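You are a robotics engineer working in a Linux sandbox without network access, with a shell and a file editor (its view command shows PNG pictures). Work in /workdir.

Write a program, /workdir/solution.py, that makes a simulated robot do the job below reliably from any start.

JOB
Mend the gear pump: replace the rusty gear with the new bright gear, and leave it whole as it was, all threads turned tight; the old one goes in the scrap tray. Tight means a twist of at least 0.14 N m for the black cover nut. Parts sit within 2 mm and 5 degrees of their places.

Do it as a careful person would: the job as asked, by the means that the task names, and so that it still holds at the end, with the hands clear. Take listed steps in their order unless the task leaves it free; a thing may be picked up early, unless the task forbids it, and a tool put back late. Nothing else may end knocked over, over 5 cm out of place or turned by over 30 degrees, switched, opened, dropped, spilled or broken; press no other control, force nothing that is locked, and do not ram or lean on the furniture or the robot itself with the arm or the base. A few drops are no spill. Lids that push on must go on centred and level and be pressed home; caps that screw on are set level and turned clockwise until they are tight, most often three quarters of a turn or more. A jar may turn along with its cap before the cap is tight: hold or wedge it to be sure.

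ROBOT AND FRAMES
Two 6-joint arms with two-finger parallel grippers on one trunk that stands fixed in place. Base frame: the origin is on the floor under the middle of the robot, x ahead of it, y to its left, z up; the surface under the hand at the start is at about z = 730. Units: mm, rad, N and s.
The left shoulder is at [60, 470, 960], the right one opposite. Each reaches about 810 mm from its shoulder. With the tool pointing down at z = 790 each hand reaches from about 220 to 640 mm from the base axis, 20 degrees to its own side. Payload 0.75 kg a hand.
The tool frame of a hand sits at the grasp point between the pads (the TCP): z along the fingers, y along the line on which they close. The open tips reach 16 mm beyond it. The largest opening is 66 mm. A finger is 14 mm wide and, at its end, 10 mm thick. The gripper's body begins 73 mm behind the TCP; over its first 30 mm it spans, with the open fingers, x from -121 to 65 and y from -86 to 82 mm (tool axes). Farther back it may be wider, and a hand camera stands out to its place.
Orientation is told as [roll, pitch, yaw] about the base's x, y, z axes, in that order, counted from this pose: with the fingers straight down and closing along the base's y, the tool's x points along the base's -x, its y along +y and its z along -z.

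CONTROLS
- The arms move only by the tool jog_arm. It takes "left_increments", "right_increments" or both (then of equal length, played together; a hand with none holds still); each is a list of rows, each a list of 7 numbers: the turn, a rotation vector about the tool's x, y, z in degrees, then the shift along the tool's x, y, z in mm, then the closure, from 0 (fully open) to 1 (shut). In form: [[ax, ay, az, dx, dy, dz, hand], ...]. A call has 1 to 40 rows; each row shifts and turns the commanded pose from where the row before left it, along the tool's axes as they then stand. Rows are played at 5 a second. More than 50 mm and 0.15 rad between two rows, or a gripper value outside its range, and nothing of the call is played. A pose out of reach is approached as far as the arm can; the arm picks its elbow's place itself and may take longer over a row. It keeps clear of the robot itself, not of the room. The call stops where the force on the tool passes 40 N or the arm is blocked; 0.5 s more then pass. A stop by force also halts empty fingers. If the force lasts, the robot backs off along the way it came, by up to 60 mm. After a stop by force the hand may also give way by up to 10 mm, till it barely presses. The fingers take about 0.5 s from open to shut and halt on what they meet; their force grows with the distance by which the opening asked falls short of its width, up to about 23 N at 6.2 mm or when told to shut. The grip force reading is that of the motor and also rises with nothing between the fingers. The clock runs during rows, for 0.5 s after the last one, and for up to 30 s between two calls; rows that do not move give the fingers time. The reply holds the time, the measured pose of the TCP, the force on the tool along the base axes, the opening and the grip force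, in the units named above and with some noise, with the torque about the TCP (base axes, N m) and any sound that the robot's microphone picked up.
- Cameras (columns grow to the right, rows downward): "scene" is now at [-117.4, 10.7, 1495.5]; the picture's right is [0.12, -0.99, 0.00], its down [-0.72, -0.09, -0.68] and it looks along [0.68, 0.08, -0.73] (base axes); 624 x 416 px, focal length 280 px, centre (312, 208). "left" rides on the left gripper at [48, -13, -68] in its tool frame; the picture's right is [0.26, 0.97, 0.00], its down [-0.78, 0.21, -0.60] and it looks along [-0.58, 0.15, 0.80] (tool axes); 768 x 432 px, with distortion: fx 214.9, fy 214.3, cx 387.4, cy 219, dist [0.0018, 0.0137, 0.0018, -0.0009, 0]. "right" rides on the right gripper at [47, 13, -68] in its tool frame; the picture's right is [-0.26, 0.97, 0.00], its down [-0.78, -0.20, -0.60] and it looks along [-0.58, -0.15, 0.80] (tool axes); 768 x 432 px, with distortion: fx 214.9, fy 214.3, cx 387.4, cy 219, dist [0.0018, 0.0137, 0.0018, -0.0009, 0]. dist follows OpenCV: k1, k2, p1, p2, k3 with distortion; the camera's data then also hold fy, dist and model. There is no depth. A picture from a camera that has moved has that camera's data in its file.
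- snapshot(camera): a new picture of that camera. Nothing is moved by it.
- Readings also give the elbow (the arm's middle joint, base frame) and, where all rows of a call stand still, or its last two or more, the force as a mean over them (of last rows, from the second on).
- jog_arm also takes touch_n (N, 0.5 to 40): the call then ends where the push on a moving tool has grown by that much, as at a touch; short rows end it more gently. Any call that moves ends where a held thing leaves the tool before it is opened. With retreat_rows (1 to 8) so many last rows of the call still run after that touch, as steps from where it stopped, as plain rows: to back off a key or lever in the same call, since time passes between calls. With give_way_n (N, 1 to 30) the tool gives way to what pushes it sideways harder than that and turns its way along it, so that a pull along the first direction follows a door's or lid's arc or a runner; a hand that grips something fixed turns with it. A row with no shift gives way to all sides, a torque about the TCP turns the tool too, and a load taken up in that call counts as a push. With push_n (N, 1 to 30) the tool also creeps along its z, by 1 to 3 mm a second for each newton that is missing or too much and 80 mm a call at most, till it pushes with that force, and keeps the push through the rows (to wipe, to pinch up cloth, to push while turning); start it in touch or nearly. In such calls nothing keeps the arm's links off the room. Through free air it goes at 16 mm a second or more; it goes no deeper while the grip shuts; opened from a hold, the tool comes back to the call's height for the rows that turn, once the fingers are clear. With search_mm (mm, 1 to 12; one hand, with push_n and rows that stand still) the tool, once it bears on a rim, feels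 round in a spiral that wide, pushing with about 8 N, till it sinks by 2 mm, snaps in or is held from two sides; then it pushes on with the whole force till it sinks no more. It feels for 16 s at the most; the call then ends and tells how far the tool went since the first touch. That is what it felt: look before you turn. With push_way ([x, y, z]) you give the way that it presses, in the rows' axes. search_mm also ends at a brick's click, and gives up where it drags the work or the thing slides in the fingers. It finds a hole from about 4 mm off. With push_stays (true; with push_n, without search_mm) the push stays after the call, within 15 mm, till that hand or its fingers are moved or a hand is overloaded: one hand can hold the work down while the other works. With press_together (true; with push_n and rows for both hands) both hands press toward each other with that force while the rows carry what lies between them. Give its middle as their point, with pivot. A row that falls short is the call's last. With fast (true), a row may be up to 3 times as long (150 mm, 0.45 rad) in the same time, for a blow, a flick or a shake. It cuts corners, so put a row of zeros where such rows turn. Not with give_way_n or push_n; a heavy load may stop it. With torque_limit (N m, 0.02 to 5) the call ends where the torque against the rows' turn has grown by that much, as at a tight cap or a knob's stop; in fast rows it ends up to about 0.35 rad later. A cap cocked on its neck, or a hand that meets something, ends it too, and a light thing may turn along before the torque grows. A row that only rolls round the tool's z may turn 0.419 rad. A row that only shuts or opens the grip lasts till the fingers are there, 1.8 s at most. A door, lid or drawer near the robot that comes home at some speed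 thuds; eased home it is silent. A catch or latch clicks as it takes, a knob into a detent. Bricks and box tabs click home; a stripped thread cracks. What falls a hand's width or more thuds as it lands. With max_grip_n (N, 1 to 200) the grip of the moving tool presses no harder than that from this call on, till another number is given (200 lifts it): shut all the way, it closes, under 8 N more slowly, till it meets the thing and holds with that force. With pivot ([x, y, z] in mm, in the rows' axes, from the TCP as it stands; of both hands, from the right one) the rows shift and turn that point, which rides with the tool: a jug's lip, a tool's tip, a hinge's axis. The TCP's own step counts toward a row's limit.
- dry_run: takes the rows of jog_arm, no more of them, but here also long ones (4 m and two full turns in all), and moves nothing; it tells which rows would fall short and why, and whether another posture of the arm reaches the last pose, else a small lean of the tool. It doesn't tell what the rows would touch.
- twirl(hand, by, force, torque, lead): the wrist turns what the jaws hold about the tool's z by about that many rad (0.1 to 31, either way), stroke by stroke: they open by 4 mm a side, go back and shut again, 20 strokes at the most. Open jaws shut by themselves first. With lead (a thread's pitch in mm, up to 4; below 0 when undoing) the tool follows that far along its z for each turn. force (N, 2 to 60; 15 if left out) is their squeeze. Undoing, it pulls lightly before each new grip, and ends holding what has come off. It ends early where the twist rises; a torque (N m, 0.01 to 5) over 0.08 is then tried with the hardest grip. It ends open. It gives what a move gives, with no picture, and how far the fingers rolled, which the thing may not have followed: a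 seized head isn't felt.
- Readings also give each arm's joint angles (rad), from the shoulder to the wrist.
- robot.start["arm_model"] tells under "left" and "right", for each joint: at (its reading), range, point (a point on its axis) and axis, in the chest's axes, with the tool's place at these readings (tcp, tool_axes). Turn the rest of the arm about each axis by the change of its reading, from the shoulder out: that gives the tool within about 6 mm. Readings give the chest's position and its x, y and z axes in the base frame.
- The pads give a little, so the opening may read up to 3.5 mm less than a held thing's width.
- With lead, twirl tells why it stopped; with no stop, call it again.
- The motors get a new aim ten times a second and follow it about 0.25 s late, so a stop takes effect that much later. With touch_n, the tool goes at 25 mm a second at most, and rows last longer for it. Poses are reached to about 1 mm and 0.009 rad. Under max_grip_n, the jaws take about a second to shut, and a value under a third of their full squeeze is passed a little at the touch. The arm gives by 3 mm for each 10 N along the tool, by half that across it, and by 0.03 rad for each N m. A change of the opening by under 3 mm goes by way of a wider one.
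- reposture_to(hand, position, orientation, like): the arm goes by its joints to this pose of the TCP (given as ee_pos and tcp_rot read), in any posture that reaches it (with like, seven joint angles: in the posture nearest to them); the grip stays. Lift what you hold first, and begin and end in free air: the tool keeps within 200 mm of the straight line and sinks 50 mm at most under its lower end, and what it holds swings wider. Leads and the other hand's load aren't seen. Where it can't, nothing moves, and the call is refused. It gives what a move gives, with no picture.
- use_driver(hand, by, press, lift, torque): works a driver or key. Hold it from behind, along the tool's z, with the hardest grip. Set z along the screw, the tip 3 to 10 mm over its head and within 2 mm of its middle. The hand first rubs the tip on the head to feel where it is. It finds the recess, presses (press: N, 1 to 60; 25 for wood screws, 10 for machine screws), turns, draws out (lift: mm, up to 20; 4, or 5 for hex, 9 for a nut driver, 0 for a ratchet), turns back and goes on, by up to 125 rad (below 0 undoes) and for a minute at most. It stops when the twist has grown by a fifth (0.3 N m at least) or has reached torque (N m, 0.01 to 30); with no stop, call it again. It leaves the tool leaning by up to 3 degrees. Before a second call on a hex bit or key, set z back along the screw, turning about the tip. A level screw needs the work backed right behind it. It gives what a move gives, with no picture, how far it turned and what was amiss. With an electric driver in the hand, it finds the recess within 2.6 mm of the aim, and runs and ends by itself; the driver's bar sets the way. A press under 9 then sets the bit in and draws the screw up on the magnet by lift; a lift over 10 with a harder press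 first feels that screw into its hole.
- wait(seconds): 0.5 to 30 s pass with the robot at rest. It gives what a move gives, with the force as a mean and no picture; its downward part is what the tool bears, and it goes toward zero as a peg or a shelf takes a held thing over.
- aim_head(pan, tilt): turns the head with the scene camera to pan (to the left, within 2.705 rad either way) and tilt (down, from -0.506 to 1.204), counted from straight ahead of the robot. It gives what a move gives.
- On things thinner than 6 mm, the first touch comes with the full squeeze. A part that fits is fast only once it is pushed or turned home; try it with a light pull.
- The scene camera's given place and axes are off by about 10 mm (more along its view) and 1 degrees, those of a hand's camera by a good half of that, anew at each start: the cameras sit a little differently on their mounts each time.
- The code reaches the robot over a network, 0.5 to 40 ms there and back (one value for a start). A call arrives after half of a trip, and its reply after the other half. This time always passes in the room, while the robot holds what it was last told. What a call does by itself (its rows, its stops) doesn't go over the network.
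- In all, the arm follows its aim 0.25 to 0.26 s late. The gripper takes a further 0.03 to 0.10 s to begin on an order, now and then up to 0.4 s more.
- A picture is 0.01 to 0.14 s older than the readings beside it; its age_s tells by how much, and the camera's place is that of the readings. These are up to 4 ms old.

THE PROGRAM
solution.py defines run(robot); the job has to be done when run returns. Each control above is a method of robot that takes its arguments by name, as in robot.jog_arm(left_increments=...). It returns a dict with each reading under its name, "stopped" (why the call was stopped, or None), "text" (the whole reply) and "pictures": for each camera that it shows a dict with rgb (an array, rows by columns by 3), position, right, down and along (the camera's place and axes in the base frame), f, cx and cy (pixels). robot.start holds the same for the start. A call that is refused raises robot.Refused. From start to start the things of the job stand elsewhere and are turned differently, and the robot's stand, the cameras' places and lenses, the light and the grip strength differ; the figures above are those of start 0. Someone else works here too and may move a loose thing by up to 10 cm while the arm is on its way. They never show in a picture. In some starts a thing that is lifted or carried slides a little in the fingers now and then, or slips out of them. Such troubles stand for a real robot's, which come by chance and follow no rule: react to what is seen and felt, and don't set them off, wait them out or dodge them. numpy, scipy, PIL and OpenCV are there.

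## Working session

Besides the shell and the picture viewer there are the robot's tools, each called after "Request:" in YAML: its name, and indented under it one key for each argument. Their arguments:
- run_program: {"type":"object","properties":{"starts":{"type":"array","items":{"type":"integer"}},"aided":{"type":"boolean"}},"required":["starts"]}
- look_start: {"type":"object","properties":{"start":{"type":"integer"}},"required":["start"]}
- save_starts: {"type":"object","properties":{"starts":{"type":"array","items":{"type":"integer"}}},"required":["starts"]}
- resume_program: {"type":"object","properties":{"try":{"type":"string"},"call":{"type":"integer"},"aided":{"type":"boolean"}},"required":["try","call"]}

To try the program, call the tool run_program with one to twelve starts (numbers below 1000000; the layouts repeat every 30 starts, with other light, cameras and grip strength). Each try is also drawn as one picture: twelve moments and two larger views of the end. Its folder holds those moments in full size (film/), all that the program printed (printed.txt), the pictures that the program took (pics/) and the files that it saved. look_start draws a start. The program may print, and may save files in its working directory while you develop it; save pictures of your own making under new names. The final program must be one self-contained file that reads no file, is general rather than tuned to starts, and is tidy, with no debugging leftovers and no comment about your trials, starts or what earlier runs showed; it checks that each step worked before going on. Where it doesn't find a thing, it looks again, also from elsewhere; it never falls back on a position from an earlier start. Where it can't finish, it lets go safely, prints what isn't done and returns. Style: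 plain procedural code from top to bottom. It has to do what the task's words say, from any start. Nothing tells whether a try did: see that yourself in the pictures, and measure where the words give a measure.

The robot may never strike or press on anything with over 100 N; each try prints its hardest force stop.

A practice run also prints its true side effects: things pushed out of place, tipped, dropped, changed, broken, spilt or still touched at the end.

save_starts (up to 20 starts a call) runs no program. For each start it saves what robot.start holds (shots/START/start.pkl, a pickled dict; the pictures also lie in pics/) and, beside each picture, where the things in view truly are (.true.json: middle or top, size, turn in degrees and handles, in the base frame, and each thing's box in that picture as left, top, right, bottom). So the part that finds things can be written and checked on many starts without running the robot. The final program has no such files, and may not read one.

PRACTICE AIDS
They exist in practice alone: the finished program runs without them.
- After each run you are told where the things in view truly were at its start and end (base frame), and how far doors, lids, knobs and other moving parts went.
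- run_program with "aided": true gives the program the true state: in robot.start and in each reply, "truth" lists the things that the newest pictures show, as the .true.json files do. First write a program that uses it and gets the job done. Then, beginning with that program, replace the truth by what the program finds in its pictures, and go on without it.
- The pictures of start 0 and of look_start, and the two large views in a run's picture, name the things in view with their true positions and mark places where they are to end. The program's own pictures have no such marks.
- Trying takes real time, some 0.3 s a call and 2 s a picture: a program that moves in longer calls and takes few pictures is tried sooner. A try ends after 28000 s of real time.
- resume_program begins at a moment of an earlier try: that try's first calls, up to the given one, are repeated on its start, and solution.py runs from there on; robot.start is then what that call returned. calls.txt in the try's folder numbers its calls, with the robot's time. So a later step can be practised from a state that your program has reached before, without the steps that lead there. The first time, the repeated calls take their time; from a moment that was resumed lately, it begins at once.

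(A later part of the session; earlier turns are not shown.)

```bash
cd /workdir; cat src/a_base.py; cat src/c_task.py
```

```text
"""Swap the rusty gear of the gear pump for the bright one."""
import cv2
import numpy as np
from numpy.linalg import inv, norm
from scipy.ndimage import gaussian_filter1d
from scipy.spatial.transform import Rotation as Rot

JOINTS = [0, 1, 3, 4, 5, 6]
OPENING = 66.0
REACH = 580.0    # how far from the base's axis a thing is handled with ease
SHAKE = np.array([0.4, 2.5, 2.0, 0.2, 0.3, 0.2])    # what it costs to turn each joint back
DOWN = np.diag([-1.0, 1.0, -1.0])

LINK = {}
WORLD = {}
HAND = {'left': {}, 'right': {}}


class Trouble(Exception):
    pass


# ---------------------------------------------------------------- geometry

def frame(place=(0, 0, 0), axes=np.eye(3)):
    m = np.eye(4)
    m[:3, :3], m[:3, 3] = axes, place
    return m


def turn(vector):
    return cv2.Rodrigues(np.asarray(vector, float))[0]


def flat(x, y, z=0.0, yaw=0.0):
    return frame((x, y, z), turn((0, 0, yaw)))


def nudge(six):
    return frame(six[:3], turn(six[3:]))


def six_of(m):
    return np.r_[m[:3, 3], Rot.from_matrix(m[:3, :3]).as_rotvec()]


def put(m, points):
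    return np.asarray(points, float) @ m[:3, :3].T + m[:3, 3]


def yaw_of(m):
    return np.arctan2(-m[0, 1], m[1, 1])


def tilt_of(m):
    return np.arccos(min(abs(m[2, 2]), 1))


def wrap(angle, period=2 * np.pi):
    return (angle + period / 2) % period - period / 2


def gap(goal, now):
    """Shift and turn, in base axes, that take one pose to another."""
    return np.r_[goal[:3, 3] - now[:3, 3], Rot.from_matrix(goal[:3, :3] @ now[:3, :3].T).as_rotvec()]


def apart(a, b):
    return norm(gap(a, b) * (1, 1, 1, 50, 50, 50))


def shifted(m, by):
    return frame(by) @ m


def robust_fit(misses, guess, spread, rounds=5):
    """Parameters near zero, within about their spread, that make the misses small; far ones count less."""
    x = np.array(guess, float)
    for _ in range(rounds):
        miss = misses(x)
        slopes = np.array([misses(x + d) - miss for d in np.diag(spread * 1e-4)]).T * 1e4
        weight = 1 / (1 + miss ** 2 / 4)
        x -= spread * np.linalg.solve(slopes.T @ (slopes * weight[:, None]) + np.eye(len(x)),
                                      slopes.T @ (weight * miss) + x / spread)
    return x


def raised(m, by):
    return shifted(m, (0, 0, by))


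def at_height(m, z):
    return raised(m, z - m[2, 3])


def hand_pose(place, yaw):
    return frame(place, turn((0, 0, yaw)) @ DOWN)


def pitch(lean):
    """A lean of the hand towards its camera's side."""
    return frame(axes=turn((0, -lean, 0)))


# ---------------------------------------------------------------- arms

def call(name, **args):
    reply = getattr(LINK['robot'], name)(**args)
    note(reply)
    return reply


def note(reply):
    for h, hand in HAND.items():
        if h + '_joint angles' in reply:
            hand['q'] = np.array(reply[h + '_joint angles'])[JOINTS]
            hand['width'] = reply[h + '_grip_width']
            hand['squeeze'] = reply[h + '_grasp_force']
            hand['force'] = np.array(reply[h + '_ft_force'])
            hand['torque'] = np.array(reply[h + '_wrist_torque'])


def set_up(robot):
    LINK['robot'] = robot
    WORLD.clear()
    start = robot.start
    chest = frame(start['chest position'], np.array(start['chest axes']).T)
    note(start)
    for h, hand in HAND.items():
        model = start['arm_model'][h]
        axes = np.array(model['axis'])[JOINTS] @ chest[:3, :3].T
        hand.update(at=np.array(model['at'])[JOINTS], range=np.array(model['range'])[JOINTS],
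                    points=put(chest, np.array(model['point'])[JOINTS]), axes=axes / norm(axes, axis=1)[:, None],
                    rest=chest @ frame(model['tcp'], Rot.from_matrix(np.array(model['tool_axes']).T).as_matrix()),
                    offsets=np.zeros(6), fix=np.eye(4), way=np.zeros(6), stuck=0, closure=0.0, views=[], load=None)
        hand['aim'] = hand['q'].copy()


def forward(h, q, slopes=False):
    hand, m, axes, points = HAND[h], np.eye(4), [], []
    for axis, point, angle in zip(hand['axes'], hand['points'], q - hand['at']):
        axes.append(m[:3, :3] @ axis)
        points.append(put(m, point))
        r = turn(axis * angle)
        m = m @ frame(point - r @ point, r)
    m = m @ hand['rest']
    if slopes:
        return m, np.vstack([np.cross(axes, m[:3, 3] - np.array(points)).T, np.array(axes).T])
    return m


def tool(h):
    """Where the hand truly is."""
    hand = HAND[h]
    return hand['fix'] @ forward(h, hand['q'] + hand['offsets'])


def joints_for(h, pose, near):
    """Joint readings at which the hand is truly at this pose, or None. The wrist's roll may be past its stop."""
    hand = HAND[h]
    goal, q = inv(hand['fix']) @ pose, near + hand['offsets']
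    for _ in range(40):
        now, slopes = forward(h, q, True)
        step = np.linalg.lstsq(slopes, gap(goal, now), rcond=None)[0]
        q = q + step * min(1.0, 0.25 / (abs(step).max() + 1e-12))
        if abs(step).max() < 1e-5:
            q = q - hand['offsets']
            inside = (q > hand['range'][:, 0] + 0.03) & (q < hand['range'][:, 1] - 0.03)
            return q if inside[:5].all() else None
    return None


def outward(h, place):
    way = np.r_[place[:2] - HAND[h]['points'][0, :2], 0]
    return way / norm(way)


def reaches(h, pose, spare=8.0):
    return joints_for(h, shifted(pose, outward(h, pose[:3, 3]) * spare), HAND[h]['at']) is not None


def leaned(h, pose, angle, pivot=0.0):
    """The pose with the fingers tipped away from the shoulder, about a point so far ahead of them."""
    point = put(pose, (0, 0, pivot))
    spin = turn(np.cross(outward(h, point), (0, 0, 1)) * angle)
    return frame(point - spin @ point, spin) @ pose


def within_reach(h, pose, pivot=0.0, most=0.75):
    """The pose, leaned no more than the arm needs to get there, or None."""
    for angle in np.arange(0, most, 0.025):
        if reaches(h, leaned(h, pose, angle, pivot)):
            return leaned(h, pose, angle, pivot)
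    return None


def dead_band(h, q):
    """Middle and half width of the range by which a motor's aim can differ from its joint at rest."""
    out = norm(forward(h, q)[:2, 3] - HAND[h]['points'][0, :2])
    return (np.array([0, -3.2e-5 * out, 0.002, 0, -0.003, 0]),
            np.array([0.003, 0.004 + 3.5e-5 * out, 0.008, 0.0015, 0.003, 0.003]))


def rows_through(h, aims):
    """Rows that lead through joint aims, and the aim at the end of each. A step too long for one row is divided."""
    hand = HAND[h]
    rows, marks, waiting = [], [hand['aim']], list(aims)[::-1]
    while waiting:
        step = six_of(inv(forward(h, marks[-1])) @ forward(h, waiting[-1]))
        parts = int(max(norm(step[:3]) / 44, norm(step[3:]) / 0.135, abs(waiting[-1] - marks[-1]).max() / 0.5)) + 1
        if parts > 1:
            waiting += list(np.linspace(waiting[-1], marks[-1], parts + 1)[1:-1])
        else:
            rows.append([float(v) for v in (*np.degrees(step[3:]), *step[:3], hand['closure'])])
            marks.append(waiting.pop())
    return rows, marks[1:]


def send(h, rows, aim, **options):
    hand = HAND[h]
    stopped = call('jog_arm', **{h + '_increments': rows}, **options)['stopped']
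    if stopped:
        hand['aim'], hand['way'] = hand['q'].copy(), np.zeros(6)
    else:
        hand['aim'] = aim
    return stopped


def play(h, aims, width=None, rest=1, **options):
    """Send the motors through these joint aims. Gives the reason if the move was stopped."""
    hand = HAND[h]
    if width is not None:
        hand['closure'] = float(np.clip(1 - width / OPENING, 0, 1))
    rows, marks = rows_through(h, list(aims) + [aims[-1] if len(aims) else hand['aim']] * rest)
    for k in range(0, len(rows), 40):
        stopped = send(h, rows[k:k + 40], marks[k:k + 40][-1], **options)
        if stopped:
            return stopped
    return None


def recall_aim(h, sliding, trust):
    """A joint that slides freely sits at the edge of its dead band, which tells where its aim really is."""
    hand = HAND[h]
    middle, half = dead_band(h, hand['q'])
    hand['aim'] = hand['aim'] + trust * sliding * (hand['q'] + middle + hand['way'] * half - hand['aim'])


def plan(h, poses, step):
    now, path = tool(h), [HAND[h]['q']]
    for pose in poses:
        whole = gap(pose, now)
        parts = int(max(norm(whole[:3]) / step, norm(whole[3:]) / min(0.12, step * 0.006))) + 1
        for k in range(1, parts + 1):
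            between = frame(now[:3, 3] + whole[:3] * k / parts, turn(whole[3:] * k / parts) @ now[:3, :3])
            q = joints_for(h, between, path[-1])
            if q is None and k < parts and within_reach(h, between) is not None:
                q = joints_for(h, within_reach(h, between), path[-1])
            if q is None:
                raise Trouble('the %s hand cannot reach %s' % (h, pose[:3, 3].round()))
            path.append(q)
        unwind = np.clip(wrap(path[-1][5]), -3.0, 3.0) - path[-1][5] if abs(path[-1][5]) > 3.15 else 0.0
        for k in range(parts):
            path[k - parts] = path[k - parts] + np.r_[np.zeros(5), unwind * (k + 1) / parts]
            path[k - parts][5] = np.clip(path[k - parts][5], -3.0, 3.0)
        now = pose
    return path[1:]


def glide(h, *poses, step=30.0, free=True, **options):
    """Move in straight lines through true poses, leading each joint by its dead band."""
    hand = HAND[h]
    q, aim, way, run, aims = hand['q'], hand['aim'], hand['way'], np.zeros(6), []
    for goal in plan(h, poses, step):
        middle, half = dead_band(h, goal)
        moves = abs(goal - q) > 0.0012
        sign = np.where(moves, np.sign(goal - q), way)
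        run = np.where(sign == way, run, 0) + abs(goal - q) * moves
        way, q = sign, np.where(moves, goal, q)
        aim = np.where(moves, goal + middle + way * half, aim)
        aims.append(aim)
    hand['way'], hand['stuck'] = way, 0
    stopped = play(h, aims, rest=2, **options)
    if free and not stopped:
        recall_aim(h, run > 0.03, 0.7)
    return stopped


def trim(h, error, allowed):
    """One small step against an error. Turning a joint back shakes the whole hand, so it is done only where it pays."""
    hand = HAND[h]
    slopes = forward(h, hand['q'] + hand['offsets'], True)[1] / allowed[:, None]
    best = None
    for used in (np.arange(1, 64)[:, None] >> np.arange(6)) % 2 == 1:
        step = np.zeros(6)
        step[used] = np.linalg.lstsq(slopes[:, used], error / allowed, rcond=None)[0]
        cost = norm(slopes @ step - error / allowed) ** 2 + (used * (0.05 + SHAKE * (step * hand['way'] <= 0))).sum()
        if best is None or cost < best[0]:
            best = cost, used, step
    _, used, step = best
    way = np.where(used, np.sign(step), hand['way'])
    extra = np.where(way == hand['way'], 0.2 * hand['stuck'], 0.75 * abs(way - hand['way'])) * way * dead_band(h, hand['q'])[1]
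    before, hand['way'] = hand['q'], way
    stopped = play(h, [hand['aim'] + used * (0.85 * step + extra)])
    hand['stuck'] = used & (hand['q'] == before) & (abs(step) > 0.001)
    if not stopped:
        recall_aim(h, (hand['q'] - before) * way > 0.003, 0.3)
    return stopped


def settle(h, pose, across=0.5, along=3.0, tilt=0.015, tries=10):
    allowed = np.array([across, across, along, tilt, tilt, tilt])
    for _ in range(tries):
        error = gap(pose, tool(h))
        if abs(error / allowed).max() < 1:
            return True
        if trim(h, error, allowed):
            return False
    return abs(gap(pose, tool(h)) / allowed).max() < 1


def sink(h, pose, step=3.0, press=5.0, across=0.5, tilt=0.008, slant=np.zeros(2)):
    """Go down to a pose step by step, straight or at a slant. Tells whether something was met on the way."""
    hand, allowed = HAND[h], np.array([across, across, 1.0, tilt, tilt, tilt])
    free, stalls = hand['force'][2], 0
    for _ in range(int((tool(h)[2, 3] - pose[2, 3]) / step) + 14):
        before, error = tool(h)[2, 3], gap(pose, tool(h))
        if error[2] > -0.8:
            return False
        error[:3] += np.r_[slant, 1] * max(-error[2] - step, 0)
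        if trim(h, error, allowed):
            return True
        stalls = stalls + 1 if before - tool(h)[2, 3] < 0.3 * -error[2] else 0
        if hand['force'][2] > free + press and before - tool(h)[2, 3] < 0.8 * -error[2] or stalls > 5:
            return True
        if hand['force'][2] < free + 3 and not stalls:
            free = (free + hand['force'][2]) / 2
    return True


def slacken(h, pose=None, width=None, push=0.0):
    """Leave the joints slack where they are, or draw them gently towards a pose; push is in mm, downward."""
    hand = HAND[h]
    middle, half = dead_band(h, hand['q'])
    goal = None if pose is None else joints_for(h, pose, hand['q'])
    goal = hand['q'] if goal is None else np.r_[goal[:5], hand['q'][5]]
    draw = np.clip((goal - hand['q']) * (0.5, 3, 0.7, 0.3, 0.3, 0), -0.7 * half, 0.7 * half)
    draw[1] -= push / forward(h, hand['q'], True)[1][2, 1]
    hand['way'], hand['stuck'] = np.zeros(6), 0
    play(h, [hand['aim']] * 2 * (width is not None) + [goal + middle + draw], width=width, rest=0)


def jaws(h, width, rest=3, **options):
    play(h, [], width=width, rest=rest, **options)
    return HAND[h]['width']


def wrist_sense(h):
    return -np.sign(HAND[h]['axes'][5] @ HAND[h]['rest'][:3, 2])


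def roll(h, angle, pace=0.4, **options):
    """Turn the wrist alone, counter-clockwise as seen from above."""
    hand, count = HAND[h], int(abs(angle) / pace) + 1
    rows = [[0, 0, float(-np.degrees(angle) / count), 0, 0, 0, hand['closure']]] * count
    hand['way'] = np.r_[hand['way'][:5], np.sign(angle) * wrist_sense(h)]
    return send(h, rows, hand['aim'] + np.eye(6)[5] * angle * wrist_sense(h), **options)




# ---------------------------------------------------------------- the bench

REST = {'left': hand_pose((260, 380, 960), -1.0), 'right': hand_pose((270, -340, 960), 1.0)}
BENCH_TOP = 730.0
BENCH_MIDDLE = np.array([430.0, 40.0])
GAZES = [(0.1, 0.85), (0.35, 0.8), (-0.25, 0.8), (0.1, 0.7)]


def table_z():
    return WORLD['pump'][2, 3] + TABLE


def on_pump(x, y, z, yaw=0.0):
    """An upright pose of the hand, in the pump's frame."""
    return WORLD['pump'] @ hand_pose((x, y, z), yaw)


def scene_picture():
    picture = snap('scene')
    picture['hidden'] = np.zeros(picture['image'].shape[:2], np.uint8)
    axes = Rot.from_matrix(np.c_[picture['right'], picture['down'], picture['along']]).as_matrix()
    picture['view'] = inv(WORLD['scene fix'] @ frame(picture['position'], axes))
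    return picture


def spot_from_head(colour, height, size):
    """Look for a patch of that colour and size on the bench, turning the head until it is seen."""
    for gaze in [None] + GAZES:
        if gaze:
            call('aim_head', pan=gaze[0], tilt=gaze[1])
        picture = scene_picture()
        found = find_patch(picture, picture['view'], np.r_[BENCH_MIDDLE - (0, 70), height], 300, colour, *size)
        if found is not None:
            return found
    return None


def survey():
    """Note where the bench is bare, where the tray and the carton stand, and what the hands have to keep off."""
    for h in HAND:
        withdraw(h)
    picture = scene_picture()
    for name, colour, height, size in (('tray', red, 22, (112, 96, 50)), ('carton', teal, 15, (60, 54, 35))):
        found = spot_from_head(colour, table_z() + height, size)
        if found is not None:
            WORLD['parts'][name] = at_height(found, table_z())
    colours, seen, grid = plan_view(picture, picture['view'], np.r_[WORLD['pump'][:2, 3], table_z() + 110], 270, 2.0)
    WORLD['tall'] = [(flat(*middle), (22, 22), table_z() + 150)
                     for middle, _, long, short, _ in patches(opened((yellow(colours) > 0.5) & seen, 3), grid)
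                     if long > 30 and short < 42 and beside(np.r_[middle, 0], WORLD['pump'], (31, 58)) > 25]
    colours, seen, grid = plan_view(picture, picture['view'], np.r_[BENCH_MIDDLE, table_z()], 540, 3.0)
    colours = np.log(cv2.GaussianBlur(colours, (0, 0), 1.0) + 8)
    tints = np.dstack([colours[..., 0] - colours[..., 1], colours[..., 1] - colours[..., 2], colours[..., 1]])
    wood = np.median(tints[seen & (abs(grid[..., 0] - 380) < 130) & (abs(grid[..., 1] - 40) < 300)], axis=0)
    taken = opened((abs(tints - wood) > (0.1, 0.13, 0.6)).any(2) | ~seen, 4)
    WORLD['bench'] = taken, grid
    unknown = opened(taken, 9) & (grid[..., 0] < 560)
    for box, half, _ in obstacles():
        unknown &= beside(grid, box, half) > 80
    for row, column, rows, columns, _ in cv2.connectedComponentsWithStats(opened(unknown, 7).T)[2][1:]:
        low, high = grid[row, column, :2], grid[row + rows - 1, column + columns - 1, :2]
        WORLD['tall'].append((flat(*(low + high) / 2), (high - low) / 2, table_z() + 125))
    #D say('tall', [(t[:2, 3] - WORLD['pump'][:2, 3], half) for t, half, _ in WORLD['tall']])


def obstacles(skip=None):
    """Boxes that the hands keep off, the robot's own deck among them: pose, half sizes and the height of the top."""
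    pump = WORLD['pump']
    boxes = [(pump, (31, 58), pump[2, 3] + STUD_TOP + 2), (pump @ flat(-44, 0), (14, 36), pump[2, 3] - 8),
             (pump, (50, 86), table_z() + 8), (np.eye(4), (188, 700), table_z() + 122)] + WORLD['tall']
    for name, pose in WORLD['parts'].items():
        kind, middle = KINDS[kind_of(name)], middle_of(name, pose)
        top = corners_of(name, pose)[:, 2].max()
        if name == 'tray':
            boxes.append((pose, kind['half'], table_z() + 4))
            boxes += [(pose @ flat(*way * (43, 53)), (46, 56) - abs(way) * (43, 53), top) for way in circle(1, count=4)[1]]
        elif name != skip:
            boxes.append((flat(*middle, yaw_of(pose)), kind['half'], top))
    return boxes


def beside(points, pose, half):
    """Level distance from points to a box."""
    return norm(np.maximum(abs(put(inv(pose), points)[..., :2]) - half, 0), axis=-1)


def clearance(pose, opening, skip):
    """How near the open hand comes to the things on the bench, or its body to the bench itself; below 0 where it is in them."""
    back = np.array([0.0, 10, 20, 35, 50, 80])
    fingers = [np.c_[x * (7 + 0.25 * back), y * (opening / 2 + 4 + 0.36 * back), 16 - back] for x in (-1, 1) for y in (-1, 1)]
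    body = put(pose, [(x, y, -73) for x in (-30, 30) for y in (-86, -43, 43, 86)] + [(65, y, -68) for y in (-25, 25)]
               + [(x, y, -98) for x in (-60, -90, -121) for y in (-25, 25)]
               + [(x, y, z) for x in (-45, 45) for y in (-40, 0, 40) for z in (-130, -165, -200, -235)])
    points = np.vstack([put(pose, np.vstack(fingers)), body])
    gaps = np.vstack([np.c_[abs(put(inv(box), points)[:, :2]) - half, points[:, 2] - top]
                      for box, half, top in obstacles(skip) if top > pose[2, 3] - 17] + [(99, 99, 99)])
    return min(body[:, 2].min() - table_z() - 5, (norm(np.maximum(gaps, 0), axis=1) + np.minimum(gaps.max(1), 0)).min())


def bare_spot(half, cost):
    """The cheapest place at which a box of these half sizes would stand on bare bench."""
    taken, grid = WORLD['bench']
    for box, size, _ in obstacles():
        taken = taken | (beside(grid, box, size) < 1)
    free = cv2.dilate(taken, np.ones((2 * (half[0] // 3) + 1, 2 * (half[1] // 3) + 1), np.uint8)) == 0
    free &= grid[..., 0] > 258
    for box, size, _ in WORLD['tall']:
        free &= beside(grid + (30, 0, 0), box, np.add(size, 95)) > 0
    room = 3 * cv2.distanceTransform(free.astype(np.uint8), cv2.DIST_L2, 3)[free]
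    if not free.any():
        raise Trouble('there is no room on the bench')
    places = grid[free]
    return places[np.argmin(cost(places) + 3 * np.maximum(10 - room, 0) + 9 * np.maximum(span('left', places) - 570, 0))]


def span(h, places):
    return norm(places[..., :2] - HAND[h]['points'][0, :2], axis=-1)


def parking_place(h, name):
    """A bare place for a part, within reach of this hand and of the left one; a gear is put where both hands reach it."""
    kind = kind_of(name)
    half = {'nut': (18, 27), 'gear': (33, 33)}.get(kind, (63, 54))
    if kind == 'gear' or h == 'right':
        return bare_spot(half, lambda places: np.maximum(span('right', places), 504 + 0.1 * span('right', places))
                         + 2 * np.maximum(80 - beside(places, WORLD['pump'], (31, 58)), 0))
    wish = put(WORLD['pump'], {'housing': (-120, 90, 0), 'cover': (-120, 176, 0), 'nut': (-125, 250, 0)}[kind])
    return bare_spot(half, lambda places: norm((places - wish)[:, :2] * (1, 3), axis=1)
                     + 8 * (kind == 'nut') * np.maximum(wish[1] - places[:, 1] - 8, 0))


# ---------------------------------------------------------------- moving about

def route(h, pose, extra):
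    """Poses that lead to a pose, high enough over all that stands near the way."""
    if pose is None:
        raise Trouble('a place is out of reach of the %s hand' % h)
    hand, now = HAND[h], tool(h)
    hang, girth = 18, 69
    if hand['load']:
        hang = max(hang - 4, *(p[2, 3] - foot_of(hand['load'], p @ hand['held'])[2] for p in (now, pose))) + 4
        girth = max(girth, norm(corners_of(hand['load'], hand['held'])[:, :2], axis=1).max() + 20)
    lean = np.sin(max(tilt_of(now), tilt_of(pose)))
    way, high = np.linspace(now[:3, 3], pose[:3, 3], 25), max(now[2, 3], pose[2, 3])
    if norm((way[-1] - way[0])[:2]) > 12 or norm(gap(pose, now)[3:]) > 0.2:
        for box, half, top in obstacles():
            distance = beside(way, box, half).min()
            if distance < 135 + 60 * lean:
                high = max(high, top + 12 + max(hang + 15 * lean if distance < girth else -65, 125 * lean - 65))
    poses = [within_reach(h, at_height(p, high + extra)) for p in (now, pose)]
    if any(p is None for p in poses):
        raise Trouble('the %s hand cannot get to %s' % (h, pose[:3, 3].round()))
    return poses + [pose]


def travel(h, pose, **options):
    """Go to a pose; by a higher way if something is met. The move ends where a load slips out."""
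    for extra in (0, 40):
        if not glide(h, *route(h, pose, extra), **options) or HAND[h]['load'] and not holding(h):
            return
    raise Trouble('the way of the %s hand is blocked' % h)


def arrives(h, pose, **options):
    """Go to a pose that there may be no way to."""
    try:
        travel(h, pose, **options)
    except Trouble:
        #D say('no way', traceback.format_exc()[-120:])
        return False
    return True


def withdraw(h):
    if norm(gap(REST[h], tool(h))[:3]) > 30:
        travel(h, REST[h], step=40)
        if not HAND[h]['load']:
            jaws(h, OPENING)


def facing(h, place):
    """The turn of the hand at which its camera is on the shoulder's side."""
    way = outward(h, place)
    return np.arctan2(way[1], way[0])


def view_pose(h, place, distance, yaw):
    return within_reach(h, hand_pose(place + (0, 0, distance), yaw), distance)


# ---------------------------------------------------------------- getting ready

def learn_camera(h):
    for place in ((300, 220, 900), (330, 200, 930), (290, 150, 890)):
        glide(h, hand_pose(np.multiply(place, (1, 1 if h == 'left' else -1, 1)), 0), step=40)
        shots = []
        for width in (14, 40, OPENING):
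            jaws(h, width, rest=4)
            shots.append((snap(h), HAND[h]['width']))
        share = locate_camera(h, shots)
        #D say('fingers', h, share, HAND[h]['mount'][:3, 3])
        if share > 0.6:
            return
    raise Trouble('the %s camera does not show its fingers' % h)


def find_pump():
    for h in HAND:
        glide(h, REST[h], step=40)
    cover = spot_from_head(gold, BENCH_TOP - TABLE + COVER_TOP, (113, 63, 50))
    if cover is None:
        raise Trouble('the pump is not to be seen')
    WORLD['pump'] = raised(cover, -COVER_TOP)
    WORLD['pump guess'] = six_of(WORLD['pump'])[[0, 1, 2, 5]]


def learn_arm(h, views):
    """Look at the pump from all sides, to learn how the arm truly stands."""
    learn_camera(h)
    for x, y, distance, yaw in views:
        pose = view_pose(h, put(WORLD['pump'], (x, y, COVER_TOP)), distance, yaw + yaw_of(WORLD['pump']))
        if pose is not None:
            travel(h, pose)
            look_at_pump(h, rough=len(HAND[h]['views']) < 3, learn=True)
    if len(HAND[h]['views']) < len(views) // 2:
        raise Trouble('the %s camera does not show the pump' % h)


def get_ready():
    WORLD.update({'on pump': {'housing', 'cover'}, 'parts': {}, 'fitted': {}, 'tall': [], 'failed grips': [],
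                  'missed at': np.zeros(3), 'scene fix': np.eye(4)})
    find_pump()
    rough = WORLD['pump']
    learn_arm('left', [(-35, 0, 96, 0), (-60, 60, 66, -0.8), (-5, 60, 61, -1.57), (-70, 10, 46, 0), (-10, 30, 46, 0.2),
                       (-25, -20, 56, 0.8), (0, -30, 51, 1.57), (0, -20, 46, -0.4)])
    withdraw('left')
    learn_arm('right', [(0, 0, 130, 0.6), (10, 0, 100, 0), (0, -30, 100, 1.57), (-20, -30, 70, 0.9), (0, -20, 90, -0.8),
                        (-80, -40, 80, 0.3)])
    WORLD['scene fix'] = frame(WORLD['pump'][:3, 3] - rough[:3, 3])
    survey()
```

```bash
cd /workdir; cat dev/digest.py; cat dev/full.py; cat dev/build.py; ls runs/042_start399; grep -n "nut on stud\|first turn" runs/042_start399/notes.txt | head -60
```

```text
import sys,glob,re
for d in sorted(glob.glob('/workdir/runs/%s*'%sys.argv[1])):
    try: L=open(d+'/notes.txt').read().split('\n')
    except OSError: print(d,'no notes'); continue
    cnt=lambda k:sum(k in l for l in L)
    print('==',d[14:],'lowered',[sum('lowered '+n in l for l in L) for n in ('new gear','housing','cover')],'on stud',cnt('nut on stud'),'at grip',cnt('at grip'),'set down',cnt('set down'),'twists',cnt('twists ['),'fail',cnt('twists fail'),'regrip',cnt('regrip'),'blind',sum('sight' in l and ' [] ' in l[:40] for l in L),'noload',sum(' load ' in l and 'None' in l for l in L))
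    for i,l in enumerate(L):
        if 'LOST' in l or 'Error' in l or 'Trouble' in l: print('    ',l[:200])
        if 'MARK gear_in' in l: print('     gear',re.findall(r"\['.*",L[i-1]))
def main(robot): job(robot)
import sys,glob,zlib,base64,pickle,re
# usage: build.py experiment.py [mark.pkl]
src=''.join(open(f).read() for f in sorted(glob.glob('/workdir/src/*.py')))
src=re.sub(r'#D ','',src).replace('def run(robot)','def job(robot)')
blob=None
if len(sys.argv)>2:
    raw=open(sys.argv[2],'rb').read(); blob=base64.b64encode(zlib.compress(raw)).decode(); print('resume at call',pickle.loads(raw)[2])
open('/workdir/solution.py','w').write(src+open('/workdir/dev/hook.py').read()+'\n'+open(sys.argv[1]).read()+'\nRESUME = %r\n'%blob)
calls.txt
film
film.png
log.pkl
mark_cover_on.pkl
mark_gear_in.pkl
mark_housing_on.pkl
mark_nuts_off.pkl
mark_nuts_on.pkl
mark_open.pkl
mark_ready.pkl
mark_scrapped.pkl
notes.txt
pics
printed.txt
solution.py
168:673: nut on stud [-0.5   0.43 50.64] [-0.3  1.5 11.2]
169:675: first turn [  -1.96   45.89   67.91    0.68    1.36 -175.33] [ 2.6 -3.7  6.4] 12.0
188:760: nut on stud [-0.84 -0.61 49.91] [-12.8  11.    4.8]
189:762: first turn [-17.47 -43.14  67.01  -1.61  -0.1  178.43] [-5.4  5.  -6. ] 12.2
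209:861: nut on stud [-0.23  0.08 51.09] [ 7.6 -8.   5.7]
210:863: first turn [  15.78  -41.29   68.78   11.76   -9.21 -178.7 ] [ 4.1 -4.2  3.8] 12.0
214:880: nut on stud [ 0.56  0.44 50.2 ] [ 3.9 -3.8 12.8]
215:882: first turn [ 16.45 -42.5   67.51 -10.62   7.06 179.55] [ 6.6 -6.2  7.3] 12.0
219:906: nut on stud [ 0.84 -1.71 51.41] [-5.6  2.8 10.9]
220:908: first turn [ 15.38 -44.13  68.31 -11.32   7.46 179.23] [-8.2  9.5 -0.7] 11.9
224:919: nut on stud [-0.08  0.21 52.14] [2.3 0.7 6.7]
225:921: first turn [ 16.22 -42.51  67.36 -11.92   5.04 179.35] [-4.9  5.4  0.5] 11.9
229:940: nut on stud [-0.75  0.56 50.79] [-13.4  11.4   3.8]
230:942: first turn [ 15.15 -42.23  68.79 -10.39   5.37 179.3 ] [ 4.9 -6.5  2. ] 12.0
234:962: nut on stud [ 0.94 -1.75 51.91] [ 7.5 -6.1  9.8]
235:964: first turn [ 13.79 -42.49  66.78  -9.66   4.67 179.62] [-5.8  5.2  5.3] 12.0
239:975: nut on stud [ 0.33  0.24 52.58] [ 2.4 -1.   3.4]
240:977: first turn [ 15.69 -42.44  68.24 -10.98   5.02 179.29] [-3.1  3.   1.4] 12.0
252:1031: nut on stud [-0.26  0.2  51.34] [-8.8  8.   4.5]
253:1033: first turn [  15.93  -42.02   69.29    9.48   -6.62 -179.6 ] [-1.5 -0.4 -0.3] 11.9
257:1049: nut on stud [ 0.5   0.07 52.08] [-11.1   9.2   4.2]
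258:1051: first turn [ 16.07 -42.05  66.12  -9.35   6.46 179.25] [-8.7  7.3 -2.6] 12.9
```

```bash
cd /workdir; cat > dev/nutstart.py <<'E'
import glob,re,sys,numpy as np
rows=[]
for d in sorted(glob.glob('/workdir/runs/0[34]*')):
    try: L=open(d+'/notes.txt').read().split('\n')
    except OSError: continue
    ev=[l for l in L if 'first turn' in l or 'run down' in l or 'nut on stud' in l]
    for i,l in enumerate(ev):
        if 'first turn' in l:
            v=np.array(re.findall(r'\[(.*?)\]',l)[0].split(),float)
            ok=i+1<len(ev) and 'run down' in ev[i+1]
            rows.append((d[14:],np.hypot(v[3],v[4]),ok,v[0],v[1]))
a=np.array([(r[1],r[2]) for r in rows])
for lo,hi in((0,2),(2,4),(4,6),(6,8),(8,10),(10,12),(12,20)):
    m=(a[:,0]>=lo)&(a[:,0]<hi); print(lo,hi,m.sum(),a[m,1].sum())
for r in rows:
    if r[1]>6 or not r[2]: print(r[0],int(r[0].split('start')[1])%30,round(r[1],1),r[2],r[3],r[4])
E
python dev/nutstart.py; grep -n "def rel" -A8 dev/hook.py
```

```text
0 2 50 44.0
2 4 68 62.0
4 6 5 5.0
6 8 0 0.0
8 10 0 0.0
10 12 4 1.0
12 20 7 2.0
036_start260 20 0.2 False -14.72 -45.1
036_start269 29 1.6 False -15.82 -47.46
036_start269 29 1.5 False -16.0 -46.9
036_start269 29 2.5 False -16.97 -47.9
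039_start309 9 12.6 True 18.05 -42.19
041_start329 29 1.1 False -1.15 45.1
041_start329 29 1.9 False -17.1 -45.23
042_start334 4 3.7 False 19.17 -44.84
042_start337 7 2.6 False -2.88 48.75
042_start337 7 2.2 False -1.12 49.32
042_start337 7 1.3 False -3.64 49.81
042_start337 7 2.1 False -3.56 48.28
042_start337 7 2.7 False -2.08 49.7
042_start369 9 12.8 True 16.5 -42.94
042_start399 9 14.9 False 15.78 -41.29
042_start399 9 12.8 False 16.45 -42.5
042_start399 9 13.6 False 15.38 -44.13
042_start399 9 12.9 False 16.22 -42.51
042_start399 9 11.7 False 15.15 -42.23
042_start399 9 10.7 False 13.79 -42.49
042_start399 9 12.1 False 15.69 -42.44
042_start399 9 11.6 False 15.93 -42.02
042_start399 9 11.4 True 16.07 -42.05
37:def rel(h='left'):
38-    m=inv(WORLD['pump'])@tool(h); return np.r_[m[:3,3],np.degrees(Rot.from_matrix(m[:3,:3]@DOWN).as_rotvec())]
39-def truth(name):
40-    key={'new gear':'bright gear','old gear':'rusty gear','cover':'pump cover'}.get(name,name.split()[-1])
41-    for e in LOG[::-1]:
42-        if e['reply'].get('truth'):
43-            t=e['reply']['truth']; t=t['things'] if isinstance(t,dict) else t
44-            for x in t:
45-                if x['name'].endswith('gear housing') and 'P' not in TRUE: TRUE['P']=np.array(x['centre'])-(0,0,14.7)
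```

```bash
cd /workdir; cat dev/rl.py; sed -n 195,215p runs/042_start399/notes.txt | cut -c1-250; python dev/rl.py 042_start399 835 885 left | cut -c1-220
```

```text
import sys,pickle,numpy as np,cv2,glob,os,re,types
np.set_printoptions(precision=2,suppress=True,linewidth=220)
def lib():
    src=''.join(open(f).read() for f in sorted(glob.glob('/workdir/src/*.py')))
    m=types.ModuleType('S'); m.say=print; m.mark=lambda n:None; exec(compile(re.sub(r'#D ','',src),'lib','exec'),m.__dict__); open('/tmp/lib.py','w').write(src); return m
def folder(r): return r if os.path.isdir(str(r)) else sorted(glob.glob('/workdir/runs/%s*'%r))[0]
def load(r): return pickle.load(open(folder(r)+'/log.pkl','rb'))
def pic(S,e):
    hands,world=pickle.loads(e['state'])
    for h in hands: S.HAND[h].clear(); S.HAND[h].update(hands[h],views=[])
    S.WORLD.clear(); S.WORLD.update(world)
    c=e['args']['camera']; p=dict(e['reply']['pictures'][c]); p['rgb']=cv2.imdecode(p['rgb'],1); p['image']=p['rgb'].astype(np.float32)
    if c!='scene' and 'mount' in S.HAND[c]: S.hide_fingers(c,p)
    return p
def draw(S,p,view,sc=1.5,crop=(130,0,640,330)):
    l,t,r,b=crop; im=cv2.resize(p['rgb'][t:b,l:r,::-1].copy(),None,fx=sc,fy=sc,interpolation=cv2.INTER_CUBIC)
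    f=lambda u:tuple((((u-[l,t]+.5)*sc-.5)*8).round().astype(int).tolist())
    if 'met' in p:
        P,E,ok=p['met']; U=S.project(p,S.put(view,P))
        for u,e,o in zip(U,E,ok):
            cv2.circle(im,f(u),8,(0,255,0) if o else (0,0,255),-1,cv2.LINE_AA,3)
            if not o: cv2.line(im,f(u),f(e),(255,0,255),1,cv2.LINE_AA,3)
    return im
def sheet(ims,c,out='/tmp/a.png',labels=None):
    h=max(i.shape[0] for i in ims); w=max(i.shape[1] for i in ims)
    ims=[cv2.copyMakeBorder(np.ascontiguousarray(i),0,h-i.shape[0],0,w-i.shape[1],cv2.BORDER_CONSTANT) for i in ims]
    for i,l in zip(ims,labels or []): cv2.putText(i,str(l),(2,14),0,.5,(0,255,255),1)
    ims+=[ims[0]*0]*(-len(ims)%c); cv2.imwrite(out,np.vstack([np.hstack(ims[i:i+c]) for i in range(0,len(ims),c)]))
if __name__=='__main__':
    L=load(sys.argv[1]); a,b=int(sys.argv[2]),int(sys.argv[3]); h=sys.argv[4] if len(sys.argv)>4 else 'left'; mode=sys.argv[5] if len(sys.argv)>5 else 'c'
    S=lib(); pq=None
    for e in L:
        r=e['reply']
        if h+'_joint angles' not in r:
            if a<=e['n']<=b: print(e['n'],'snap',e['args']['camera'])
            continue
        q=np.array(r[h+'_joint angles'])[[0,1,3,4,5,6]]
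        if a<=e['n']<=b:
            rows=e['args'].get(h+'_increments',[]); opt={k:v for k,v in e['args'].items() if 'increments' not in k}
            if mode=='j': print(e['n'],e['stack'][-3:-1],len(rows),'q',q,'dq',np.round((q-(pq if pq is not None else q))*1000),'lag before',np.round((e['aim'][h]-(pq if pq is not None else q))*1000))
            else: print(e['n'],e['name'][:5],e['stack'][-2],len(rows),'P',e['tool'][h][:3,3].round(1),np.degrees(S.Rot.from_matrix(e['tool'][h][:3,:3]@S.DOWN).as_rotvec()).round(1),'F',r[h+'_ft_force'],'T',r[h+'_wrist_torque'],'w',r[h+'_grip_width'],r[h+'_grasp_force'],opt or '',r['stopped'] or '',[l for l in r['text'].split('\n') if not re.match('(time|left|right|chest|head|truth)',l)] or '')
        pq=q
799: run down 1798.11 12.1 [ -17.99  -42.6    63.57    2.83   -3.21 -179.49] -0.01
803: run down 2098.11 12.3 [ -17.85  -42.74   63.9     2.78   -3.14 -179.72] 0.02
814: twists [0.   0.09 0.25 0.25 0.24 0.26 0.29] 12.2 12.5 [-18.92 -42.82  64.11  -2.73  -0.95  39.17]
814: run down 2178.9 12.5 [-18.92 -42.82  64.11  -2.73  -0.95  39.17] 0.29
821: twists [0.   0.17 0.24 0.33] 12.2 12.4 [-19.02 -42.02  63.51  -2.73   0.4   97.25]
821: run down 2183.08 12.4 [-19.02 -42.02  63.51  -2.73   0.4   97.25] 0.33
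826: sight third nut [(1.0, array([-90.72, 251.35, -41.91]), 1, 0), (1.0, array([-90.73, 251.34, -41.87]), 1, 0)] ['[-89, 251, -42] y31 t0']
828: sight third nut [(1.0, array([-90.57, 251.47, -42.25]), 0, 0), (1.0, array([-90.58, 251.47, -42.23]), 0, 0)] ['[-89, 251, -42] y31 t0']
838: at grip third nut [-0.95  0.79 -0.32  0.56  0.74 -0.27] [-89.62 250.69 -29.42  -0.55  -0.74   1.34]
841: load third nut 0.85 [ 0.12 -0.22 -0.31] [ 0.29  0.52 17.72]
843: load third nut 0.85 [-0.15 -0.03 -0.17] [ 0.08  0.59 18.  ]
846: load third nut 0.85 [-0.67  0.23  0.03] [-0.11  0.74 18.12]
847: pump view left 0.89
847:    seen [ 0.69 -1.48 -0.32 -0.05  0.22 -0.41] [ 2.5   0.35 -0.23 -5.22 -1.83 -2.31] [475.51  69.32 777.01   0.     0.    -0.02]
861: nut on stud [-0.23  0.08 51.09] [ 7.6 -8.   5.7]
863: first turn [  15.78  -41.29   68.78   11.76   -9.21 -178.7 ] [ 4.1 -4.2  3.8] 12.0
871: load third nut 0.85 [ 0.14 -0.6  -0.29] [-0.98  0.67 17.1 ]
872: pump view left 0.89
872:    seen [ 0.28 -0.6  -0.05 -0.05  0.16 -0.16] [ 2.5   0.35 -0.23 -5.22 -1.83 -2.31] [475.51  69.32 777.01   0.     0.    -0.02]
880: nut on stud [ 0.56  0.44 50.2 ] [ 3.9 -3.8 12.8]
882: first turn [ 16.45 -42.5   67.51 -10.62   7.06 179.55] [ 6.6 -6.2  7.3] 12.0
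835 jog_a play 2 P [388.9 322.  753.4] [-0.1 -0.5  0.4] F [-1.1, 0.6, 2.9] T [0.02, 0.03, -0.02] w 24.0 0.1   
836 jog_a play 2 P [387.2 322.7 750.1] [-0.2  0.1 -0.4] F [-2.1, -0.4, 2.5] T [0.03, 0.11, -0.03] w 24.0 0.0   
837 jog_a play 2 P [389.9 322.7 748.3] [-0.5 -0.6  0.2] F [-1.3, 1.1, 2.0] T [0.01, 0.15, 0.04] w 24.0 0.0   
838 jog_a play 2 P [390.  321.5 747.6] [-0.6 -0.7  0.4] F [0.1, 1.0, 2.8] T [0.04, 0.15, -0.02] w 24.0 0.0   
839 jog_a play 1 P [389.6 321.4 746.9] [-0.6 -0.6  0.5] F [-2.5, 1.6, -0.6] T [-0.09, -0.1, 0.02] w 24.0 0.1   
840 jog_a play 3 P [389.6 321.6 746.9] [-0.5 -0.6  0.5] F [0.5, -0.5, -0.1] T [-0.01, 0.15, 0.03] w 11.9 33.1   
841 snap left
842 jog_a play 6 P [388.2 321.1 760.2] [-0.4 -0.2  0.6] F [0.5, 0.8, -4.6] T [-0.05, -0.13, 0.04] w 11.9 32.3   
843 snap left
844 jog_a play 18 P [492.1  26.  869.5] [-6.4 -6.   0.4] F [-10.6, 9.8, -2.0] T [-0.16, -0.11, 0.01] w 11.9 33.1   
845 jog_a roll 6 P [490.5  26.7 863.8] [ -9.6   2.6 118.6] F [-5.3, 5.2, -0.7] T [-0.08, -0.04, -0.03] w 11.9 33.0   
846 snap left
847 snap left
848 jog_a play 3 P [490.9  28.4 858.7] [-10.1   0.8 119. ] F [7.5, -7.9, -1.5] T [-0.02, 0.09, 0.0] w 11.9 32.9   
849 jog_a play 2 P [489.9  26.3 857.2] [-10.2   1.6 119. ] F [13.2, -11.3, 0.0] T [0.15, 0.08, 0.01] w 11.9 33.0   
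850 jog_a play 2 P [491.2  27.5 857.3] [-10.3   1.  119. ] F [3.7, -2.8, -2.5] T [-0.03, -0.03, -0.01] w 11.9 32.7   
851 jog_a play 2 P [491.7  27.  856.8] [-10.6   1.1 118.9] F [11.5, -11.5, 0.8] T [0.1, 0.14, -0.03] w 11.9 33.3   
852 jog_a play 2 P [490.8  28.  852.1] [-10.3   1.  118.9] F [12.0, -11.3, -0.3] T [0.1, 0.15, -0.03] w 11.9 32.6   
853 jog_a play 2 P [491.1  27.6 852.5] [-10.5   1.1 118.9] F [11.4, -11.3, 0.0] T [0.1, 0.1, 0.01] w 11.9 33.0   
854 jog_a play 2 P [491.1  27.7 849.8] [-10.5   1.1 118.9] F [11.8, -11.1, 0.3] T [0.1, 0.1, -0.02] w 11.9 33.1   
855 jog_a play 2 P [491.1  27.6 849.5] [-10.6   1.1 118.9] F [11.4, -10.6, -0.2] T [0.07, 0.14, 0.0] w 11.9 32.8   
856 jog_a play 2 P [490.9  27.8 847.7] [-10.5   1.1 118.9] F [6.3, -7.0, -1.5] T [0.05, 0.08, 0.0] w 11.9 32.7   
857 jog_a play 2 P [491.   27.7 847.8] [-10.7   1.1 118.9] F [12.7, -11.8, 0.5] T [0.1, 0.21, -0.03] w 11.9 33.2   
858 jog_a play 2 P [491.2  28.  847.8] [-10.8   1.  118.9] F [8.0, -6.7, -0.3] T [0.08, 0.19, -0.05] w 11.9 32.6   
859 jog_a play 2 P [490.3  27.2 847.2] [-10.8   1.  118.7] F [9.5, -8.0, 1.6] T [0.14, 0.25, -0.03] w 11.9 33.2   
860 jog_a play 2 P [490.7  27.5 846.6] [-11.    1.6 118.9] F [9.3, -7.5, 3.6] T [0.24, 0.18, -0.02] w 11.9 32.7   
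861 jog_a play 2 P [490.4  27.7 846. ] [-11.2   1.6 118.9] F [7.6, -8.0, 5.7] T [0.18, 0.26, 0.0] w 11.9 33.0   
862 jog_a play 1 P [490.7  27.7 845.8] [-11.4   1.6 118.9] F [6.8, -6.4, 10.2] T [0.23, 0.2, -0.01] w 11.9 32.9   
863 jog_a roll 27 P [490.6  27.8 845.8] [-11.7   9.3 179.1] F [4.1, -4.2, 3.8] T [0.15, 0.26, 0.05] w 12.0 32.7 {'torque_limit': 0.15}  
864 jog_a play 1 P [490.9  27.5 845.8] [-11.7   9.3 178.8] F [5.2, -6.2, 8.9] T [0.26, 0.25, 0.0] w 12.0 32.9   
865 jog_a play 2 P [490.6  27.8 845.2] [-11.7   9.2 178.9] F [-2.0, 1.1, -0.9] T [-0.04, -0.07, -0.01] w 12.0 32.9   
866 jog_a play 2 P [490.5  27.9 845.5] [-11.8   9.4 179. ] F [8.8, -8.7, 3.9] T [0.24, 0.24, -0.01] w 12.0 32.8   
867 jog_a play 2 P [490.5  27.9 845.5] [-11.8   9.4 179. ] F [-3.3, 1.3, -6.3] T [-0.11, -0.04, 0.01] w 12.0 33.1   
868 jog_a play 2 P [491.6  26.7 852.5] [-12.1   9.7 179. ] F [4.4, -4.3, -0.5] T [0.09, 0.12, 0.01] w 12.0 31.9   
869 jog_a play 4 P [490.9  27.5 861.6] [-11.8   9.4 179. ] F [-2.6, 2.5, -3.8] T [-0.16, -0.1, 0.02] w 12.0 33.1   
870 jog_a roll 14 P [492.5  26.4 866.7] [-12.1   1.5 117.8] F [8.1, -7.8, -0.7] T [0.12, 0.09, 0.03] w 12.0 33.0   
871 snap left
872 snap left
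873 jog_a play 4 P [489.7  28.3 849.1] [ -9.9   1.2 118.2] F [-10.9, 10.2, -1.0] T [-0.07, -0.11, 0.04] w 12.0 32.8   
874 jog_a play 2 P [490.8  25.7 848.9] [-10.6   1.8 118.2] F [-2.1, 1.9, 0.7] T [0.14, 0.09, 0.02] w 12.0 32.8   
875 jog_a play 2 P [492.3  25.6 847.9] [-11.    1.6 118. ] F [-3.6, 3.9, 0.6] T [-0.01, 0.04, 0.01] w 11.9 33.2   
876 jog_a play 2 P [491.2  26.4 846.1] [-10.3   1.2 118.1] F [-10.4, 9.4, -0.3] T [-0.1, -0.07, 0.03] w 11.9 32.9   
877 jog_a play 2 P [491.4  26.3 845.8] [-10.3   1.2 118.1] F [-10.1, 9.4, 1.2] T [-0.03, -0.05, 0.0] w 11.9 32.8   
878 jog_a play 2 P [491.3  26.4 845.2] [-10.2   1.2 118.3] F [-9.8, 7.7, 1.1] T [-0.02, -0.04, 0.03] w 11.9 32.9   
879 jog_a play 2 P [491.6  26.1 845.9] [-10.4   1.2 118.3] F [-7.3, 6.9, 4.3] T [0.05, 0.03, -0.05] w 11.9 32.8   
880 jog_a play 2 P [491.9  26.9 844.3] [-10.1   0.9 118.3] F [3.9, -3.8, 12.8] T [0.18, 0.24, -0.02] w 11.9 32.7   
881 jog_a play 1 P [491.8  27.  844.6] [-10.    0.9 118.3] F [-2.6, 3.1, 1.8] T [-0.02, -0.04, -0.02] w 11.9 33.2   
882 jog_a roll 27 P [491.3  26.6 844.5] [-10.5   7.1 178.6] F [6.6, -6.2, 7.3] T [0.19, 0.1, 0.03] w 12.0 32.6 {'torque_limit': 0.15}  
883 jog_a play 1 P [491.   26.8 846. ] [-10.4   7.  178.5] F [-8.1, 8.0, -0.9] T [-0.11, -0.04, 0.01] w 11.9 33.1   
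884 jog_a play 2 P [491.1  26.7 850.8] [-10.4   7.  178.7] F [-9.8, 9.5, -1.4] T [-0.12, -0.12, 0.02] w 11.9 32.4   
885 jog_a play 4 P [490.6  26.6 846. ] [-10.6   6.7 178.3] F [-3.3, 3.3, -1.7] T [0.26, -0.27, -0.02] w 12.9 33.4  stopped in row 3 (left hand): the force on the tool passed its limit at 40 N (the readings are from after
```

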